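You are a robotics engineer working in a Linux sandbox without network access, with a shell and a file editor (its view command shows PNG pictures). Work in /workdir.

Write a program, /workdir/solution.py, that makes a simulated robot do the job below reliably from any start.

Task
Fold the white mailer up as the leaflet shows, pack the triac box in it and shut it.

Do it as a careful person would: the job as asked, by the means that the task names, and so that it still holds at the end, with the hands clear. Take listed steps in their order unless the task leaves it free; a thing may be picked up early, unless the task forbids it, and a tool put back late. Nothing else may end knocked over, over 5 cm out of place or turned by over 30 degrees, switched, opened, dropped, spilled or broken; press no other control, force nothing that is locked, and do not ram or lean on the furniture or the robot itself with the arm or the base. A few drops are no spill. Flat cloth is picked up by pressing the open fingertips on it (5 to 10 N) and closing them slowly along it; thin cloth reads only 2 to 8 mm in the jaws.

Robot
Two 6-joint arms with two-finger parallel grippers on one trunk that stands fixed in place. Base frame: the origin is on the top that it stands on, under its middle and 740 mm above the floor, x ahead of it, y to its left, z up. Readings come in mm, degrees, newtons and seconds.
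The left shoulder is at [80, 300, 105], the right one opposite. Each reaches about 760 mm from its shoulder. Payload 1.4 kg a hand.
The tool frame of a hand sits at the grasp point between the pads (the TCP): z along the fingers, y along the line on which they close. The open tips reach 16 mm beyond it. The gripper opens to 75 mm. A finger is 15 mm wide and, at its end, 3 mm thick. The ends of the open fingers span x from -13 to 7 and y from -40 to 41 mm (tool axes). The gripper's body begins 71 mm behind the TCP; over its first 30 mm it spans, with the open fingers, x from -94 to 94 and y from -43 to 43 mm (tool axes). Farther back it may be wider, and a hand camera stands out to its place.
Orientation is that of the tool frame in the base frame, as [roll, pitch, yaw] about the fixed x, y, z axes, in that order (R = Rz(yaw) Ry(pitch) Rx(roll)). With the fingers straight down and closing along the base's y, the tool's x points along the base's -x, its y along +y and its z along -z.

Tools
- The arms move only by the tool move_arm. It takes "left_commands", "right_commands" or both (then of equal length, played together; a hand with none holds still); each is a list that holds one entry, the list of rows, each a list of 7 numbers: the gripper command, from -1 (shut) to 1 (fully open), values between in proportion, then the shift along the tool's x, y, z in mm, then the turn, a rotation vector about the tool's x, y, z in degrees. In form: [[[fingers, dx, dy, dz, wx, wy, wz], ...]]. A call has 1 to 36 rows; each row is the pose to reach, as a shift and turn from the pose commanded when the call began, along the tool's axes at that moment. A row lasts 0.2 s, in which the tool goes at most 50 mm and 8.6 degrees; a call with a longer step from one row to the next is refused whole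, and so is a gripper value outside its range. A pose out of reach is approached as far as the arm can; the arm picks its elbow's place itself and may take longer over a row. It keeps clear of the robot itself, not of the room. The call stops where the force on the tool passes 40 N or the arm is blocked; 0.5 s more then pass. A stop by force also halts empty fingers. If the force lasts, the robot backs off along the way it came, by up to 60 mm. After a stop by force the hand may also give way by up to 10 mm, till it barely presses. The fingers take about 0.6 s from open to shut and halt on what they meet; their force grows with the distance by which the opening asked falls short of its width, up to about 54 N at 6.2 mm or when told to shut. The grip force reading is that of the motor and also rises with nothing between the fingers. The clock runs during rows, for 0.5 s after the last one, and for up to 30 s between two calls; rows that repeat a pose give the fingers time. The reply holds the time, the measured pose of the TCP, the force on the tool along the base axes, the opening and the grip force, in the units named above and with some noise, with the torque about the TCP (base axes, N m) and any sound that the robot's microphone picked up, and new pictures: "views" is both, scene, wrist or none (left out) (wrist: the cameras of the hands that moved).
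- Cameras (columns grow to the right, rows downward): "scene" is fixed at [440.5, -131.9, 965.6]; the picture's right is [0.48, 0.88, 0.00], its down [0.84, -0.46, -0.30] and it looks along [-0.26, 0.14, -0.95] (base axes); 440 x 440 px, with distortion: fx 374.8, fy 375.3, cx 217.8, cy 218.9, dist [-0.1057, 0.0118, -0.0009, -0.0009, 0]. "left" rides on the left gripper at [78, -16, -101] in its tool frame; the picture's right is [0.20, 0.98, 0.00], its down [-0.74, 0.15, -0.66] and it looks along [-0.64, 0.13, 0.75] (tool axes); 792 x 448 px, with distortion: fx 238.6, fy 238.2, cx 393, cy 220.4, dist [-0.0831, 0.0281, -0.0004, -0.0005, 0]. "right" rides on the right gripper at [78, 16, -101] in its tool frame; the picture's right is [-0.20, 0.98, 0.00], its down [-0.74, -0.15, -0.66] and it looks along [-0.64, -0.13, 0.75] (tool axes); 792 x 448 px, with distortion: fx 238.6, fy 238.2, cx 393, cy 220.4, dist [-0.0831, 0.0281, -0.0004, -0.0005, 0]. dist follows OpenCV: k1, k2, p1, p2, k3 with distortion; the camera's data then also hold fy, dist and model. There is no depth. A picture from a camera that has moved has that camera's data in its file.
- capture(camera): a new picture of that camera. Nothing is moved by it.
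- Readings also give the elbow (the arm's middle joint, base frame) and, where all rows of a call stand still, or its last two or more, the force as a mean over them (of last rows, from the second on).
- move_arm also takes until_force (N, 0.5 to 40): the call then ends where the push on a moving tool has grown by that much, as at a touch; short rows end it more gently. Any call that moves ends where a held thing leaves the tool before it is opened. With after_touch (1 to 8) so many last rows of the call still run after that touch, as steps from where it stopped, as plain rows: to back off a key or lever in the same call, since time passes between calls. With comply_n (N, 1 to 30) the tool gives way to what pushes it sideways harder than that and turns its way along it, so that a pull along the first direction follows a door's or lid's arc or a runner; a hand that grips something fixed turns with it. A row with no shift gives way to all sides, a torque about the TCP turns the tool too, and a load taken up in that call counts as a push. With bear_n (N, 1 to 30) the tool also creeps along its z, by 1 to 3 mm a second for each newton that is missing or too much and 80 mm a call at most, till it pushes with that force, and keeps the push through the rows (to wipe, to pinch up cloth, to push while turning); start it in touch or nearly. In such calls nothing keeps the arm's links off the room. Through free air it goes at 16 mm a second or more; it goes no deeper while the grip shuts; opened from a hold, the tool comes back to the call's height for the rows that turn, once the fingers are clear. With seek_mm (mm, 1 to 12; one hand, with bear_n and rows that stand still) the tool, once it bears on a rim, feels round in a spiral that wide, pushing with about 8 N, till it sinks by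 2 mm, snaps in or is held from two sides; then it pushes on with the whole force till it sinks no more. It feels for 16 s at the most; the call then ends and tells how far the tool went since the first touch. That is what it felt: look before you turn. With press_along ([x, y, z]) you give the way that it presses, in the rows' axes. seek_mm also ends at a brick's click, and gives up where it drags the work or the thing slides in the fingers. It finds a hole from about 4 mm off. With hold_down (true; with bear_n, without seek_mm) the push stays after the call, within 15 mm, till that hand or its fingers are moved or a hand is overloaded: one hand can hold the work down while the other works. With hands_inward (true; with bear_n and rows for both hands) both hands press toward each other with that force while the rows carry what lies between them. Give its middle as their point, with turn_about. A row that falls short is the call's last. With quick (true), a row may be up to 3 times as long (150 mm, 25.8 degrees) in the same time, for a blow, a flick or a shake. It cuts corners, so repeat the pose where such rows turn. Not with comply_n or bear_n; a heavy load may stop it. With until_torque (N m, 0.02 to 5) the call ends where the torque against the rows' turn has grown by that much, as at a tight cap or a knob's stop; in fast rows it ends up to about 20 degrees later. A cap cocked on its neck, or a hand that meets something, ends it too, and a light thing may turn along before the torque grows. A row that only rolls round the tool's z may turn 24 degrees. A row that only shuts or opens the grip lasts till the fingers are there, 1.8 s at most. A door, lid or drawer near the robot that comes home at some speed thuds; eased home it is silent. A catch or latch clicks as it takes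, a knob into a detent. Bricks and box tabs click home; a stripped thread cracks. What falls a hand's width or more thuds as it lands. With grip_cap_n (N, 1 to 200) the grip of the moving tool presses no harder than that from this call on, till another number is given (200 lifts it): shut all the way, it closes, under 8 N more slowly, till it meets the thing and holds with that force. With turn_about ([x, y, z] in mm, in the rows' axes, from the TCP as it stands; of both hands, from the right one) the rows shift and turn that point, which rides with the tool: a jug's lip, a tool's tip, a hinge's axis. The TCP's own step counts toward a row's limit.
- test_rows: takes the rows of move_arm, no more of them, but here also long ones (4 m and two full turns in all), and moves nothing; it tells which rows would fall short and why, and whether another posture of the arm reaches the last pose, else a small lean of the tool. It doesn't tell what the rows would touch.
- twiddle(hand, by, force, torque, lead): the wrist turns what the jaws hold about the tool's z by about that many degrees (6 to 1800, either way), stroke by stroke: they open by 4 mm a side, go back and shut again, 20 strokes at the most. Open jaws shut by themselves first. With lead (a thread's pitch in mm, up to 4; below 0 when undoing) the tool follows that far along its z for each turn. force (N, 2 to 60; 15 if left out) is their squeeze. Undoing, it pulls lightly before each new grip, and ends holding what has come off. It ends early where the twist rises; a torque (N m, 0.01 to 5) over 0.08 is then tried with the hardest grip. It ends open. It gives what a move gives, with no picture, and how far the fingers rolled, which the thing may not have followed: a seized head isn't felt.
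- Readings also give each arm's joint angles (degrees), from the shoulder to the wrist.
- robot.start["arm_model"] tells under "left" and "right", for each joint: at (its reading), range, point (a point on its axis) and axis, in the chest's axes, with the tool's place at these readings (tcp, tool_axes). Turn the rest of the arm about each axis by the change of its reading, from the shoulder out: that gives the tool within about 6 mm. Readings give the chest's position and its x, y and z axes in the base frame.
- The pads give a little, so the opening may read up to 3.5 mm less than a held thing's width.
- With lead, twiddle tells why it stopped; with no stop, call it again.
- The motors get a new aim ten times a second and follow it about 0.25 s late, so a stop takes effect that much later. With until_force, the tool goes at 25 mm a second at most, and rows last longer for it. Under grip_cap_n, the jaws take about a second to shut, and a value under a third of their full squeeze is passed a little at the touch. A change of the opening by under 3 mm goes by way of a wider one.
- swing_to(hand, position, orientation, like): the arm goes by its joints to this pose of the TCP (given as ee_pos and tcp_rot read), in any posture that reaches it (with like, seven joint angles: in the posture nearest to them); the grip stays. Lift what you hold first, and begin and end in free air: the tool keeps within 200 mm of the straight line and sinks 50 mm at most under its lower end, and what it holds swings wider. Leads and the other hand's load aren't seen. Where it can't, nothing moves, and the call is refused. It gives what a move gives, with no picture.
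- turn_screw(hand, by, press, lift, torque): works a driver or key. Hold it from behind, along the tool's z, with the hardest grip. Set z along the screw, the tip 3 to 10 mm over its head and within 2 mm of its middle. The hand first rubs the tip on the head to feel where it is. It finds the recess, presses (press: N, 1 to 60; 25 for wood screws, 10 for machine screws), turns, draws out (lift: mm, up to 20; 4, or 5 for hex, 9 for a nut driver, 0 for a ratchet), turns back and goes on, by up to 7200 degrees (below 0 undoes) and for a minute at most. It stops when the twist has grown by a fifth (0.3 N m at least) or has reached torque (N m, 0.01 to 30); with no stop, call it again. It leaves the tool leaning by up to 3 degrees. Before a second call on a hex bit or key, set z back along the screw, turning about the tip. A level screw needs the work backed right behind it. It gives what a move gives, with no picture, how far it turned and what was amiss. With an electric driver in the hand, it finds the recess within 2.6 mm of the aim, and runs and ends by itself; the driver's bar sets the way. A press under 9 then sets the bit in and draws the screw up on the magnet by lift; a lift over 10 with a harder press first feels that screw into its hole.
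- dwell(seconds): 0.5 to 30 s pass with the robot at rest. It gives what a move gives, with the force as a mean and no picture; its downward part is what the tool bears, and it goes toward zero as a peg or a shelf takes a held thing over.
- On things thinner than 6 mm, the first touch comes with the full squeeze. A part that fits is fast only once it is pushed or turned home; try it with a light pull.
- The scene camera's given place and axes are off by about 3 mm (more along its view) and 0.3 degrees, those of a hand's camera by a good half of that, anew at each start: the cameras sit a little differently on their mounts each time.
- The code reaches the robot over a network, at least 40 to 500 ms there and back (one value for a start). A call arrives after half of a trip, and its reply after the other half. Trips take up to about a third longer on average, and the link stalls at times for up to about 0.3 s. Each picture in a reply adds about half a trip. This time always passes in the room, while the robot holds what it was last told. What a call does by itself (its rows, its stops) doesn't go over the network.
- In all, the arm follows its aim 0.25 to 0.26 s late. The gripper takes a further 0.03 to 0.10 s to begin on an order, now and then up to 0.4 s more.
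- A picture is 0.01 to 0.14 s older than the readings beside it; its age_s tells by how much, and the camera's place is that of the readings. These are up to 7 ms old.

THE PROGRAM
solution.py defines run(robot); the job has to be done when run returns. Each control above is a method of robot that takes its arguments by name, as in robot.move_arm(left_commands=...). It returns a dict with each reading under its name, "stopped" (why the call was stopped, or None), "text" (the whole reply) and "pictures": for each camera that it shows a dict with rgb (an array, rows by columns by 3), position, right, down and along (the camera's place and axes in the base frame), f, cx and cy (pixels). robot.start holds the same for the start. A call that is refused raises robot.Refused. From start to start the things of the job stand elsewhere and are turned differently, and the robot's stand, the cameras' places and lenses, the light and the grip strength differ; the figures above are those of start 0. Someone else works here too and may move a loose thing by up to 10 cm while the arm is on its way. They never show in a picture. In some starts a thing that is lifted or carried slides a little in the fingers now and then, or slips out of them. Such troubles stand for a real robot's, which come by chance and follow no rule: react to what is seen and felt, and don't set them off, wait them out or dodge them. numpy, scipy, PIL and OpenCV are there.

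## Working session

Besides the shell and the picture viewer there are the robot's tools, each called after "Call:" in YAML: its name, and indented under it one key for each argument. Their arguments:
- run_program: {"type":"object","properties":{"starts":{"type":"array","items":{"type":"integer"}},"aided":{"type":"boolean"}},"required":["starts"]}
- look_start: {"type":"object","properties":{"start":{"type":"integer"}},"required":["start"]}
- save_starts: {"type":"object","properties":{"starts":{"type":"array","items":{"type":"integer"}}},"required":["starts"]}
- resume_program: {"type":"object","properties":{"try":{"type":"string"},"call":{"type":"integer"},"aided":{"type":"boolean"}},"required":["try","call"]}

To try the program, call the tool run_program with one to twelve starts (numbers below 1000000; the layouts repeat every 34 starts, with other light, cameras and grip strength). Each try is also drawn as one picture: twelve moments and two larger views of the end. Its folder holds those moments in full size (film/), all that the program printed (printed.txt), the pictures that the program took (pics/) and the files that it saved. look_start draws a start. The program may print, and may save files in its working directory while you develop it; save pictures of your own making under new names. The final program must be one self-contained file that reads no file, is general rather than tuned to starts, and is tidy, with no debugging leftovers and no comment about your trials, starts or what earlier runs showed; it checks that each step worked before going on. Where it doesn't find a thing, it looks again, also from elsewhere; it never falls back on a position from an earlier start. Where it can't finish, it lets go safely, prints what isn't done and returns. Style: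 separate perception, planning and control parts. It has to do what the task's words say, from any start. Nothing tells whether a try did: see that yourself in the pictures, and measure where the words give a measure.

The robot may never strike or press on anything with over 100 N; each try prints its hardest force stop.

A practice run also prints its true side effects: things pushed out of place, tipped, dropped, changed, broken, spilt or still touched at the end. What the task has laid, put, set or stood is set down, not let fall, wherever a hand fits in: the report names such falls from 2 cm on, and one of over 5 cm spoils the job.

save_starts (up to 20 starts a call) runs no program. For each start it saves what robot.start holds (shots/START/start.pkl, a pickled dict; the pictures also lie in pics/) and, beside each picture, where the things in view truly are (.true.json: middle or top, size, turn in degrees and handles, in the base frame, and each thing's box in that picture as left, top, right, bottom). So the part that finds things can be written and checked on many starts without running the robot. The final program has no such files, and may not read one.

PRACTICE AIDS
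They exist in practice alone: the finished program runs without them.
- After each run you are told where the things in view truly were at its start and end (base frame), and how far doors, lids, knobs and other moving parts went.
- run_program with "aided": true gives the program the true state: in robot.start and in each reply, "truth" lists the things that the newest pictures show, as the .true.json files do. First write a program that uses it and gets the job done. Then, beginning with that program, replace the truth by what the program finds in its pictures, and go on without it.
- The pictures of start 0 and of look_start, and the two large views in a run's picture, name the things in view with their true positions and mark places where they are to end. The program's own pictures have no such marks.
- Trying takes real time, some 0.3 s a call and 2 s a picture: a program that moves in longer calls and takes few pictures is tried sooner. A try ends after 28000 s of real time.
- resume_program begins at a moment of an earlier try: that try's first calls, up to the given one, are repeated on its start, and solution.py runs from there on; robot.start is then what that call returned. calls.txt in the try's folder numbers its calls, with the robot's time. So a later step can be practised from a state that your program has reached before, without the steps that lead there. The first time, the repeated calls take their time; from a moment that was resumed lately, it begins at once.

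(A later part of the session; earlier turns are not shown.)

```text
truly, at the end (base frame, mm): white mailer middle [262.0, 37.0, 2.0], turned -87.0 degrees; triac box middle [250.0, 39.0, 17.0], turned -88.0 degrees; white mailer inside top [266.0, 38.0, 3.0], turned -87.0 degrees; white mailer left wall top middle [257.0, 122.0, 50.0], turned to 80.7 degrees (shut 90.0, open 0.0); white mailer left outer wall middle [257.0, 126.0, 26.0], turned to 89.5 degrees (shut 90.0, open 0.0); white mailer left inner wall middle [257.0, 119.0, 27.0], turned to 98.3 degrees (shut 90.0, open 0.0); white mailer left lid wing middle [257.0, 111.0, 31.0], turned to 100.9 degrees (shut 90.0, open 0.0); white mailer right wall top middle [266.0, -48.0, 50.0], turned to 80.1 degrees (shut 90.0, open 0.0); white mailer right back ear middle [295.0, -46.0, 24.0], turned to 89.4 degrees (shut 90.0, open 0.0); white mailer right outer wall middle [267.0, -51.0, 26.0], turned to 89.5 degrees (shut 90.0, open 0.0); white mailer right inner wall middle [266.0, -44.0, 27.0], turned to 98.9 degrees (shut 90.0, open 0.0); white mailer right lid wing middle [266.0, -36.0, 31.0], turned to 100.9 degrees (shut 90.0, open 0.0); white mailer back wall middle [312.0, 40.0, 26.0], turned to 91.6 degrees (shut 90.0, open 0.0); white mailer lid middle [262.0, 37.0, 47.0], turned to 90.9 degrees (shut 90.0, open 0.0); white mailer tuck flap middle [213.0, 34.0, 25.0], turned to 88.5 degrees (shut 90.0, open 0.0); white mailer front wall middle [209.0, 34.0, 25.0], turned to 87.7 degrees (shut 90.0, open 0.0)
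truly, parts that move: white mailer left front ear turns from 90 (shut) to 0 (open) degrees: -0 at the start, -38.5 to 154.5 on the way, 89.4 at the end; white mailer left inner wall turns from 90 (shut) to 0 (open) degrees: 0 at the start, 0 to 113.2 on the way, 98.3 at the end; white mailer left wall top turns from 90 (shut) to 0 (open) degrees: -0 at the start, -0 to 98.8 on the way, 80.7 at the end; white mailer left outer wall turns from 90 (shut) to 0 (open) degrees: -0 at the start, -1.1 to 90.6 on the way, 89.5 at the end; white mailer front wall turns from 90 (shut) to 0 (open) degrees: 0 at the start, 0 to 149.1 on the way, 87.7 at the end; white mailer left back ear turns from 90 (shut) to 0 (open) degrees: 0 at the start, -29.6 to 150.1 on the way, 89.4 at the end; white mailer back wall turns from 90 (shut) to 0 (open) degrees: -0 at the start, -0 to 148.6 on the way, 91.6 at the end; white mailer right outer wall turns from 90 (shut) to 0 (open) degrees: -0 at the start, -0 to 90.6 on the way, 89.5 at the end

start 55: the program ran to its end; ended at 546 s after 216 calls; force stops 0; side effects: mailer front is still touched; picture: runs/051_start55/film.png
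truly, at the start (base frame, mm): white mailer middle [150.0, -69.0, 2.0], turned 121.0 degrees; triac box middle [184.0, 211.0, 14.0], turned 126.0 degrees; white mailer left inner wall middle [236.0, -211.0, 2.0], turned to 0.0 degrees (shut 90.0, open 0.0); white mailer left wall top middle [222.0, -188.0, 2.0], turned to -0.0 degrees (shut 90.0, open 0.0); white mailer left front ear middle [269.0, -122.0, 2.0], turned to -0.0 degrees (shut 90.0, open 0.0); white mailer left outer wall middle [208.0, -165.0, 2.0], turned to -0.0 degrees (shut 90.0, open 0.0); white mailer left back ear middle [142.0, -199.0, 2.0], turned to 0.0 degrees (shut 90.0, open 0.0); white mailer front wall middle [215.0, -30.0, 2.0], turned to 0.0 degrees (shut 90.0, open 0.0); white mailer right front ear middle [158.0, 61.0, 2.0], turned to -0.0 degrees (shut 90.0, open 0.0); white mailer left lid wing middle [70.0, -227.0, 2.0], turned to 0.0 degrees (shut 90.0, open 0.0); white mailer back wall middle [85.0, -108.0, 2.0], turned to -0.0 degrees (shut 90.0, open 0.0); white mailer right inner wall middle [64.0, 74.0, 2.0], turned to 0.0 degrees (shut 90.0, open 0.0); white mailer right wall top middle [78.0, 51.0, 2.0], turned to 0.0 degrees (shut 90.0, open 0.0); white mailer right outer wall middle [92.0, 28.0, 2.0], turned to -0.0 degrees (shut 90.0, open 0.0); white mailer lid middle [22.0, -146.0, 2.0], turned to -0.0 degrees (shut 90.0, open 0.0)
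truly, at the end (base frame, mm): white mailer middle [248.0, -50.0, 2.0], turned -89.0 degrees; triac box middle [226.0, 355.0, 14.0], turned -179.0 degrees; white mailer inside top [252.0, -50.0, 3.0], turned -89.0 degrees; white mailer front wall middle [196.0, -51.0, 25.0], turned to 89.6 degrees (shut 90.0, open 0.0); white mailer right front ear middle [195.0, -158.0, 24.0], turned to -7.5 degrees (shut 90.0, open 0.0); white mailer right outer wall middle [249.0, -163.0, 2.0], turned to 0.9 degrees (shut 90.0, open 0.0); white mailer right wall top middle [250.0, -190.0, 2.0], turned to 0.3 degrees (shut 90.0, open 0.0); white mailer left lid wing middle [307.0, 44.0, 100.0], turned to 1.3 degrees (shut 90.0, open 0.0); white mailer tuck flap middle [314.0, -50.0, 169.0], turned to -0.0 degrees (shut 90.0, open 0.0); white mailer back wall middle [302.0, -50.0, 26.0], turned to 84.7 degrees (shut 90.0, open 0.0); white mailer right back ear middle [307.0, -156.0, 24.0], turned to -9.6 degrees (shut 90.0, open 0.0); white mailer right inner wall middle [250.0, -217.0, 3.0], turned to 0.1 degrees (shut 90.0, open 0.0); white mailer left front ear middle [218.0, 34.0, 24.0], turned to 89.2 degrees (shut 90.0, open 0.0); white mailer right lid wing middle [309.0, -144.0, 100.0], turned to 0.0 degrees (shut 90.0, open 0.0); white mailer lid middle [308.0, -50.0, 99.0], turned to 0.8 degrees (shut 90.0, open 0.0); white mailer left inner wall middle [247.0, 43.0, 49.0], turned to 67.6 degrees (shut 90.0, open 0.0)
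truly, parts that move: white mailer left inner wall turns from 90 (shut) to 0 (open) degrees: 0 at the start, 0 to 122.9 on the way, 67.6 at the end; white mailer left wall top turns from 90 (shut) to 0 (open) degrees: -0 at the start, -0 to 98.4 on the way, 52.3 at the end; white mailer left front ear turns from 90 (shut) to 0 (open) degrees: -0 at the start, -19 to 155 on the way, 89.2 at the end; white mailer left outer wall turns from 90 (shut) to 0 (open) degrees: -0 at the start, -0.2 to 90.6 on the way, 52.2 at the end; white mailer left back ear turns from 90 (shut) to 0 (open) degrees: 0 at the start, -23 to 148.5 on the way, 85.5 at the end; white mailer front wall turns from 90 (shut) to 0 (open) degrees: 0 at the start, 0 to 142.8 on the way, 89.6 at the end; white mailer right front ear turns from 90 (shut) to 0 (open) degrees: -0 at the start, -19 to -0 on the way, -7.5 at the end; white mailer left lid wing turns from 90 (shut) to 0 (open) degrees: 0 at the start, 0 to 4.8 on the way, 1.3 at the end

start 59: the program ran to its end; ended at 582 s after 218 calls; force stops 0; side effects: mailer front is still touched; picture: runs/051_start59/film.png
truly, at the start (base frame, mm): white mailer middle [212.0, -89.0, 2.0], turned 93.0 degrees; triac box middle [67.0, 138.0, 14.0], turned -176.0 degrees; white mailer inside top [208.0, -89.0, 3.0], turned 93.0 degrees; white mailer left front ear middle [291.0, -192.0, 2.0], turned to -0.0 degrees (shut 90.0, open 0.0); white mailer left inner wall middle [220.0, -255.0, 2.0], turned to 0.0 degrees (shut 90.0, open 0.0); white mailer left wall top middle [219.0, -229.0, 2.0], turned to 0.0 degrees (shut 90.0, open 0.0); white mailer left outer wall middle [217.0, -201.0, 2.0], turned to -0.0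 degrees (shut 90.0, open 0.0); white mailer front wall middle [287.0, -86.0, 2.0], turned to -0.0 degrees (shut 90.0, open 0.0); white mailer left back ear middle [143.0, -199.0, 2.0], turned to 0.0 degrees (shut 90.0, open 0.0); white mailer right inner wall middle [205.0, 77.0, 2.0], turned to 0.0 degrees (shut 90.0, open 0.0); white mailer right front ear middle [281.0, 21.0, 2.0], turned to -0.0 degrees (shut 90.0, open 0.0); white mailer right wall top middle [206.0, 51.0, 2.0], turned to 0.0 degrees (shut 90.0, open 0.0); white mailer right outer wall middle [207.0, 23.0, 2.0], turned to -0.0 degrees (shut 90.0, open 0.0); white mailer back wall middle [137.0, -92.0, 2.0], turned to -0.0 degrees (shut 90.0, open 0.0); white mailer left lid wing middle [66.0, -190.0, 2.0], turned to 0.0 degrees (shut 90.0, open 0.0); white mailer right back ear middle [133.0, 15.0, 2.0], turned to 0.0 degrees (shut 90.0, open 0.0)
truly, at the end (base frame, mm): white mailer middle [243.0, -58.0, 2.0], turned -91.0 degrees; triac box middle [229.0, 344.0, 14.0], turned 180.0 degrees; white mailer inside top [247.0, -58.0, 3.0], turned -91.0 degrees; white mailer front wall middle [191.0, -58.0, 25.0], turned to 89.1 degrees (shut 90.0, open 0.0); white mailer right front ear middle [184.0, -164.0, 24.0], turned to -13.3 degrees (shut 90.0, open 0.0); white mailer right outer wall middle [241.0, -171.0, 2.0], turned to 0.9 degrees (shut 90.0, open 0.0); white mailer left wall top middle [244.0, 58.0, 43.0], turned to 53.4 degrees (shut 90.0, open 0.0); white mailer left inner wall middle [244.0, 34.0, 49.0], turned to 67.0 degrees (shut 90.0, open 0.0); white mailer right wall top middle [241.0, -198.0, 2.0], turned to 0.3 degrees (shut 90.0, open 0.0); white mailer left lid wing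 middle [302.0, 35.0, 100.0], turned to 1.2 degrees (shut 90.0, open 0.0); white mailer back wall middle [296.0, -59.0, 26.0], turned to 85.4 degrees (shut 90.0, open 0.0); white mailer right back ear middle [300.0, -165.0, 24.0], turned to -15.5 degrees (shut 90.0, open 0.0); white mailer left front ear middle [214.0, 27.0, 25.0], turned to 89.1 degrees (shut 90.0, open 0.0); white mailer left outer wall middle [244.0, 45.0, 21.0], turned to 52.2 degrees (shut 90.0, open 0.0); white mailer right inner wall middle [240.0, -225.0, 3.0], turned to 0.1 degrees (shut 90.0, open 0.0); white mailer right lid wing middle [300.0, -153.0, 100.0], turned to 0.0 degrees (shut 90.0, open 0.0)
truly, parts that move: white mailer left front ear turns from 90 (shut) to 0 (open) degrees: -0 at the start, -27.9 to 155.1 on the way, 89.1 at the end; white mailer left inner wall turns from 90 (shut) to 0 (open) degrees: 0 at the start, 0 to 120.3 on the way, 67 at the end; white mailer left wall top turns from 90 (shut) to 0 (open) degrees: 0 at the start, 0 to 98.5 on the way, 53.4 at the end; white mailer left outer wall turns from 90 (shut) to 0 (open) degrees: -0 at the start, -0.2 to 90.6 on the way, 52.2 at the end; white mailer front wall turns from 90 (shut) to 0 (open) degrees: -0 at the start, -0 to 146.6 on the way, 89.1 at the end; white mailer left back ear turns from 90 (shut) to 0 (open) degrees: 0 at the start, -32.8 to 147.8 on the way, 86.3 at the end; white mailer right inner wall turns from 90 (shut) to 0 (open) degrees: 0 at the start, 0 to 0.2 on the way, 0.1 at the end; white mailer right front ear turns from 90 (shut) to 0 (open) degrees: -0 at the start, -27.9 to 0.1 on the way, -13.3 at the end

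start 60: the program ran to its end; ended at 609 s after 228 calls; force stops 0; side effects: mailer front is still touched; picture: runs/051_start60/film.png
truly, at the start (base frame, mm): white mailer middle [197.0, -137.0, 2.0], turned 107.0 degrees; white mailer inside top [194.0, -138.0, 3.0], turned 107.0 degrees; white mailer left front ear middle [300.0, -218.0, 2.0], turned to -0.0 degrees (shut 90.0, open 0.0); white mailer left inner wall middle [246.0, -296.0, 2.0], turned to -0.0 degrees (shut 90.0, open 0.0); white mailer left wall top middle [238.0, -271.0, 2.0], turned to -0.0 degrees (shut 90.0, open 0.0); white mailer left outer wall middle [230.0, -245.0, 2.0], turned to -0.0 degrees (shut 90.0, open 0.0); white mailer front wall middle [269.0, -115.0, 2.0], turned to 0.0 degrees (shut 90.0, open 0.0); white mailer left back ear middle [158.0, -261.0, 2.0], turned to 0.0 degrees (shut 90.0, open 0.0); white mailer back wall middle [125.0, -159.0, 2.0], turned to -0.0 degrees (shut 90.0, open 0.0); white mailer left lid wing middle [81.0, -271.0, 2.0], turned to 0.0 degrees (shut 90.0, open 0.0); white mailer right front ear middle [237.0, -13.0, 2.0], turned to -0.0 degrees (shut 90.0, open 0.0); white mailer right outer wall middle [165.0, -30.0, 2.0], turned to -0.0 degrees (shut 90.0, open 0.0); white mailer lid middle [54.0, -181.0, 2.0], turned to -0.0 degrees (shut 90.0, open 0.0); white mailer right inner wall middle [149.0, 22.0, 2.0], turned to 0.0 degrees (shut 90.0, open 0.0); white mailer right wall top middle [157.0, -3.0, 2.0], turned to 0.0 degrees (shut 90.0, open 0.0); white mailer right back ear middle [95.0, -56.0, 2.0], turned to 0.0 degrees (shut 90.0, open 0.0)
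truly, at the end (base frame, mm): white mailer middle [243.0, -58.0, 2.0], turned -94.0 degrees; triac box middle [246.0, 347.0, 14.0], turned -1.0 degrees; white mailer inside top [247.0, -59.0, 3.0], turned -94.0 degrees; white mailer front wall middle [191.0, -55.0, 25.0], turned to 89.5 degrees (shut 90.0, open 0.0); white mailer right front ear middle [184.0, -162.0, 24.0], turned to -0.8 degrees (shut 90.0, open 0.0); white mailer right outer wall middle [236.0, -171.0, 2.0], turned to 0.9 degrees (shut 90.0, open 0.0); white mailer right wall top middle [234.0, -198.0, 2.0], turned to 0.3 degrees (shut 90.0, open 0.0); white mailer left lid wing middle [314.0, 31.0, 100.0], turned to 1.3 degrees (shut 90.0, open 0.0); white mailer back wall middle [298.0, -62.0, 25.0], turned to 81.5 degrees (shut 90.0, open 0.0); white mailer tuck flap middle [318.0, -63.0, 168.0], turned to -0.0 degrees (shut 90.0, open 0.0); white mailer right back ear middle [291.0, -169.0, 24.0], turned to -0.6 degrees (shut 90.0, open 0.0); white mailer right inner wall middle [232.0, -224.0, 3.0], turned to 0.1 degrees (shut 90.0, open 0.0); white mailer left inner wall middle [249.0, 35.0, 50.0], turned to 68.3 degrees (shut 90.0, open 0.0); white mailer left front ear middle [219.0, 28.0, 24.0], turned to 89.7 degrees (shut 90.0, open 0.0); white mailer right lid wing middle [302.0, -156.0, 100.0], turned to 0.1 degrees (shut 90.0, open 0.0); white mailer lid middle [308.0, -63.0, 99.0], turned to 0.6 degrees (shut 90.0, open 0.0)
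truly, parts that move: white mailer left front ear turns from 90 (shut) to 0 (open) degrees: -0 at the start, -13.2 to 153.5 on the way, 89.7 at the end; white mailer left inner wall turns from 90 (shut) to 0 (open) degrees: -0 at the start, -0 to 120.6 on the way, 68.3 at the end; white mailer left wall top turns from 90 (shut) to 0 (open) degrees: -0 at the start, -0 to 92.7 on the way, 49.4 at the end; white mailer left outer wall turns from 90 (shut) to 0 (open) degrees: -0 at the start, -0.2 to 90.6 on the way, 52.2 at the end; white mailer front wall turns from 90 (shut) to 0 (open) degrees: 0 at the start, 0 to 140.8 on the way, 89.5 at the end; white mailer left back ear turns from 90 (shut) to 0 (open) degrees: 0 at the start, -10.5 to 148.7 on the way, 85.1 at the end; white mailer back wall turns from 90 (shut) to 0 (open) degrees: -0 at the start, -0 to 141.1 on the way, 81.5 at the end; white mailer left lid wing turns from 90 (shut) to 0 (open) degrees: 0 at the start, 0 to 4.7 on the way, 1.3 at the end

start 62: the program ran to its end; ended at 895 s after 372 calls; force stops 0; side effects: none; picture: runs/051_start62/film.png
truly, at the start (base frame, mm): white mailer middle [115.0, 99.0, 2.0], turned 91.0 degrees; triac box middle [161.0, 436.0, 14.0], turned -159.0 degrees; white mailer inside top [111.0, 99.0, 3.0], turned 91.0 degrees; white mailer right inner wall middle [111.0, 265.0, 2.0], turned to 0.0 degrees (shut 90.0, open 0.0); white mailer right wall top middle [111.0, 239.0, 2.0], turned to 0.0 degrees (shut 90.0, open 0.0); white mailer right outer wall middle [112.0, 211.0, 2.0], turned to -0.0 degrees (shut 90.0, open 0.0); white mailer right back ear middle [38.0, 204.0, 2.0], turned to 0.0 degrees (shut 90.0, open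 0.0); white mailer left inner wall middle [119.0, -67.0, 2.0], turned to 0.0 degrees (shut 90.0, open 0.0); white mailer right front ear middle [186.0, 208.0, 2.0], turned to -0.0 degrees (shut 90.0, open 0.0); white mailer left wall top middle [118.0, -41.0, 2.0], turned to -0.0 degrees (shut 90.0, open 0.0); white mailer right lid wing middle [-38.0, 189.0, 2.0], turned to 0.0 degrees (shut 90.0, open 0.0); white mailer left outer wall middle [117.0, -14.0, 2.0], turned to -0.0 degrees (shut 90.0, open 0.0)
truly, at the end (base frame, mm): white mailer middle [269.0, 47.0, 2.0], turned -67.0 degrees; triac box middle [263.0, 43.0, 17.0], turned 113.0 degrees; white mailer inside top [273.0, 49.0, 3.0], turned -67.0 degrees; white mailer left lid wing middle [286.0, 135.0, 102.0], turned to 100.7 degrees (shut 90.0, open 0.0); white mailer front wall middle [220.0, 27.0, 25.0], turned to 87.1 degrees (shut 90.0, open 0.0); white mailer right front ear middle [274.0, -43.0, 25.0], turned to 89.4 degrees (shut 90.0, open 0.0); white mailer right wall top middle [302.0, -31.0, 50.0], turned to 78.1 degrees (shut 90.0, open 0.0); white mailer tuck flap middle [340.0, 78.0, 168.0], turned to -0.0 degrees (shut 90.0, open 0.0); white mailer left wall top middle [236.0, 126.0, 50.0], turned to 75.9 degrees (shut 90.0, open 0.0); white mailer right inner wall middle [301.0, -28.0, 28.0], turned to 100.9 degrees (shut 90.0, open 0.0); white mailer right outer wall middle [304.0, -34.0, 26.0], turned to 89.5 degrees (shut 90.0, open 0.0); white mailer lid middle [330.0, 73.0, 98.0], turned to -1.6 degrees (shut 90.0, open 0.0); white mailer left outer wall middle [234.0, 129.0, 26.0], turned to 89.6 degrees (shut 90.0, open 0.0); white mailer left inner wall middle [237.0, 122.0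, 28.0], turned to 102.9 degrees (shut 90.0, open 0.0); white mailer right lid wing middle [344.0, -1.0, 102.0], turned to 100.7 degrees (shut 90.0, open 0.0); white mailer back wall middle [319.0, 69.0, 25.0], turned to 82.2 degrees (shut 90.0, open 0.0)
truly, parts that move: white mailer right inner wall turns from 90 (shut) to 0 (open) degrees: 0 at the start, 0 to 108.7 on the way, 100.9 at the end; white mailer right wall top turns from 90 (shut) to 0 (open) degrees: 0 at the start, 0 to 98.5 on the way, 78.1 at the end; white mailer right outer wall turns from 90 (shut) to 0 (open) degrees: -0 at the start, -0.2 to 90.6 on the way, 89.5 at the end; white mailer right back ear turns from 90 (shut) to 0 (open) degrees: 0 at the start, -34.1 to 150.2 on the way, 89.7 at the end; white mailer left inner wall turns from 90 (shut) to 0 (open) degrees: 0 at the start, 0 to 114.9 on the way, 102.9 at the end; white mailer right front ear turns from 90 (shut) to 0 (open) degrees: -0 at the start, -55.8 to 153.2 on the way, 89.4 at the end; white mailer left wall top turns from 90 (shut) to 0 (open) degrees: -0 at the start, -0 to 98.8 on the way, 75.9 at the end; white mailer right lid wing turns from 90 (shut) to 0 (open) degrees: 0 at the start, 0 to 172 on the way, 100.7 at the end

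start 46: the program ran to its end; ended at 1153 s after 462 calls; force stops 0; side effects: none; picture: runs/051_start46/film.png
truly, at the start (base frame, mm): white mailer middle [182.0, -173.0, 2.0], turned 98.0 degrees; triac box middle [217.0, 145.0, 14.0], turned 67.0 degrees; white mailer inside top [178.0, -173.0, 3.0], turned 98.0 degrees; white mailer left front ear middle [270.0, -268.0, 2.0], turned to -0.0 degrees (shut 90.0, open 0.0); white mailer front wall middle [256.0, -162.0, 2.0], turned to 0.0 degrees (shut 90.0, open 0.0); white mailer left wall top middle [201.0, -311.0, 2.0], turned to -0.0 degrees (shut 90.0, open 0.0); white mailer left inner wall middle [205.0, -337.0, 2.0], turned to 0.0 degrees (shut 90.0, open 0.0); white mailer left outer wall middle [197.0, -284.0, 2.0], turned to -0.0 degrees (shut 90.0, open 0.0); white mailer left back ear middle [123.0, -289.0, 2.0], turned to 0.0 degrees (shut 90.0, open 0.0); white mailer back wall middle [107.0, -183.0, 2.0], turned to -0.0 degrees (shut 90.0, open 0.0); white mailer right inner wall middle [158.0, -8.0, 2.0], turned to 0.0 degrees (shut 90.0, open 0.0); white mailer lid middle [34.0, -193.0, 2.0], turned to -0.0 degrees (shut 90.0, open 0.0)
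truly, at the end (base frame, mm): white mailer middle [245.0, 34.0, 2.0], turned -87.0 degrees; triac box middle [228.0, 38.0, 17.0], turned 93.0 degrees; white mailer inside top [249.0, 34.0, 3.0], turned -87.0 degrees; white mailer left wall top middle [240.0, 119.0, 50.0], turned to 79.0 degrees (shut 90.0, open 0.0); white mailer left outer wall middle [240.0, 122.0, 26.0], turned to 89.5 degrees (shut 90.0, open 0.0); white mailer left inner wall middle [240.0, 115.0, 28.0], turned to 100.0 degrees (shut 90.0, open 0.0); white mailer left lid wing middle [241.0, 108.0, 31.0], turned to 100.9 degrees (shut 90.0, open 0.0); white mailer left front ear middle [210.0, 117.0, 25.0], turned to 89.4 degrees (shut 90.0, open 0.0); white mailer right wall top middle [249.0, -51.0, 50.0], turned to 75.8 degrees (shut 90.0, open 0.0); white mailer right back ear middle [278.0, -50.0, 24.0], turned to 89.5 degrees (shut 90.0, open 0.0); white mailer right outer wall middle [249.0, -54.0, 26.0], turned to 89.6 degrees (shut 90.0, open 0.0); white mailer right inner wall middle [249.0, -47.0, 28.0], turned to 103.1 degrees (shut 90.0, open 0.0); white mailer back wall middle [295.0, 36.0, 26.0], turned to 91.6 degrees (shut 90.0, open 0.0); white mailer right lid wing middle [248.0, -40.0, 31.0], turned to 100.9 degrees (shut 90.0, open 0.0); white mailer lid middle [245.0, 34.0, 47.0], turned to 90.9 degrees (shut 90.0, open 0.0); white mailer tuck flap middle [196.0, 31.0, 25.0], turned to 88.5 degrees (shut 90.0, open 0.0)
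truly, parts that move: white mailer left front ear turns from 90 (shut) to 0 (open) degrees: -0 at the start, -38.9 to 152.9 on the way, 89.4 at the end; white mailer front wall turns from 90 (shut) to 0 (open) degrees: 0 at the start, 0 to 149.2 on the way, 86.6 at the end; white mailer left wall top turns from 90 (shut) to 0 (open) degrees: -0 at the start, -0 to 98.9 on the way, 79 at the end; white mailer left inner wall turns from 90 (shut) to 0 (open) degrees: 0 at the start, 0 to 108.3 on the way, 100 at the end; white mailer left outer wall turns from 90 (shut) to 0 (open) degrees: -0 at the start, -0.2 to 90.6 on the way, 89.5 at the end; white mailer left back ear turns from 90 (shut) to 0 (open) degrees: 0 at the start, -40.4 to 149.2 on the way, 89.4 at the end; white mailer back wall turns from 90 (shut) to 0 (open) degrees: -0 at the start, -0.2 to 151.2 on the way, 91.6 at the end; white mailer right inner wall turns from 90 (shut) to 0 (open) degrees: 0 at the start, 0 to 122.8 on the way, 103.1 at the end

start 54: the program ran to its end; ended at 118 s after 41 calls; force stops 0; side effects: none; picture: runs/051_start54/film.png
truly, at the start (base frame, mm): white mailer middle [163.0, -56.0, 2.0], turned 61.0 degrees; triac box middle [251.0, 311.0, 14.0], turned -96.0 degrees; white mailer inside top [159.0, -54.0, 3.0], turned 61.0 degrees; white mailer left front ear middle [176.0, -186.0, 2.0], turned to -0.0 degrees (shut 90.0, open 0.0); white mailer right inner wall middle [243.0, 90.0, 2.0], turned to 0.0 degrees (shut 90.0, open 0.0); white mailer front wall middle [228.0, -92.0, 2.0], turned to 0.0 degrees (shut 90.0, open 0.0); white mailer right wall top middle [230.0, 66.0, 2.0], turned to 0.0 degrees (shut 90.0, open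 0.0); white mailer right outer wall middle [217.0, 42.0, 2.0], turned to -0.0 degrees (shut 90.0, open 0.0); white mailer right front ear middle [279.0, 2.0, 2.0], turned to -0.0 degrees (shut 90.0, open 0.0); white mailer left outer wall middle [108.0, -154.0, 2.0], turned to -0.0 degrees (shut 90.0, open 0.0); white mailer left wall top middle [95.0, -178.0, 2.0], turned to -0.0 degrees (shut 90.0, open 0.0); white mailer left inner wall middle [82.0, -202.0, 2.0], turned to 0.0 degrees (shut 90.0, open 0.0); white mailer right back ear middle [150.0, 74.0, 2.0], turned to 0.0 degrees (shut 90.0, open 0.0); white mailer right lid wing middle [77.0, 99.0, 2.0], turned to 0.0 degrees (shut 90.0, open 0.0); white mailer left back ear middle [46.0, -114.0, 2.0], turned to 0.0 degrees (shut 90.0, open 0.0); white mailer back wall middle [96.0, -19.0, 2.0], turned to -0.0 degrees (shut 90.0, open 0.0)
truly, at the end (base frame, mm): white mailer middle [163.0, -56.0, 2.0], turned 61.0 degrees; triac box middle [230.0, 348.0, 14.0], turned 0.0 degrees; white mailer inside top [159.0, -54.0, 3.0], turned 61.0 degrees; white mailer left outer wall middle [108.0, -154.0, 2.0], turned to -0.0 degrees (shut 90.0, open 0.0); white mailer left wall top middle [95.0, -178.0, 2.0], turned to -0.0 degrees (shut 90.0, open 0.0); white mailer left inner wall middle [82.0, -202.0, 2.0], turned to 0.0 degrees (shut 90.0, open 0.0); white mailer left back ear middle [46.0, -114.0, 2.0], turned to 0.0 degrees (shut 90.0, open 0.0); white mailer left front ear middle [176.0, -186.0, 2.0], turned to -0.0 degrees (shut 90.0, open 0.0); white mailer back wall middle [96.0, -19.0, 2.0], turned to -0.0 degrees (shut 90.0, open 0.0); white mailer front wall middle [228.0, -92.0, 2.0], turned to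 0.0 degrees (shut 90.0, open 0.0); white mailer left lid wing middle [-15.0, -65.0, 2.0], turned to 0.0 degrees (shut 90.0, open 0.0); white mailer lid middle [32.0, 16.0, 2.0], turned to -0.0 degrees (shut 90.0, open 0.0); white mailer right outer wall middle [217.0, 42.0, 2.0], turned to -0.0 degrees (shut 90.0, open 0.0); white mailer right back ear middle [150.0, 74.0, 2.0], turned to 0.0 degrees (shut 90.0, open 0.0); white mailer right front ear middle [279.0, 2.0, 2.0], turned to -0.0 degrees (shut 90.0, open 0.0); white mailer tuck flap middle [-29.0, 51.0, 2.0], turned to 0.0 degrees (shut 90.0, open 0.0)
truly, parts that move: white mailer left front ear turns from 90 (shut) to 0 (open) degrees: -0 at the start, -0 to -0 on the way, -0 at the end; white mailer right inner wall turns from 90 (shut) to 0 (open) degrees: 0 at the start, 0 to 0 on the way, 0 at the end; white mailer front wall turns from 90 (shut) to 0 (open) degrees: 0 at the start, 0 to 0 on the way, 0 at the end; white mailer right wall top turns from 90 (shut) to 0 (open) degrees: 0 at the start, 0 to 0 on the way, 0 at the end; white mailer right outer wall turns from 90 (shut) to 0 (open) degrees: -0 at the start, -0 to -0 on the way, -0 at the end; white mailer right front ear turns from 90 (shut) to 0 (open) degrees: -0 at the start, -0 to -0 on the way, -0 at the end; white mailer left outer wall turns from 90 (shut) to 0 (open) degrees: -0 at the start, -0 to -0 on the way, -0 at the end; white mailer left wall top turns from 90 (shut) to 0 (open) degrees: -0 at the start, -0 to -0 on the way, -0 at the end
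```

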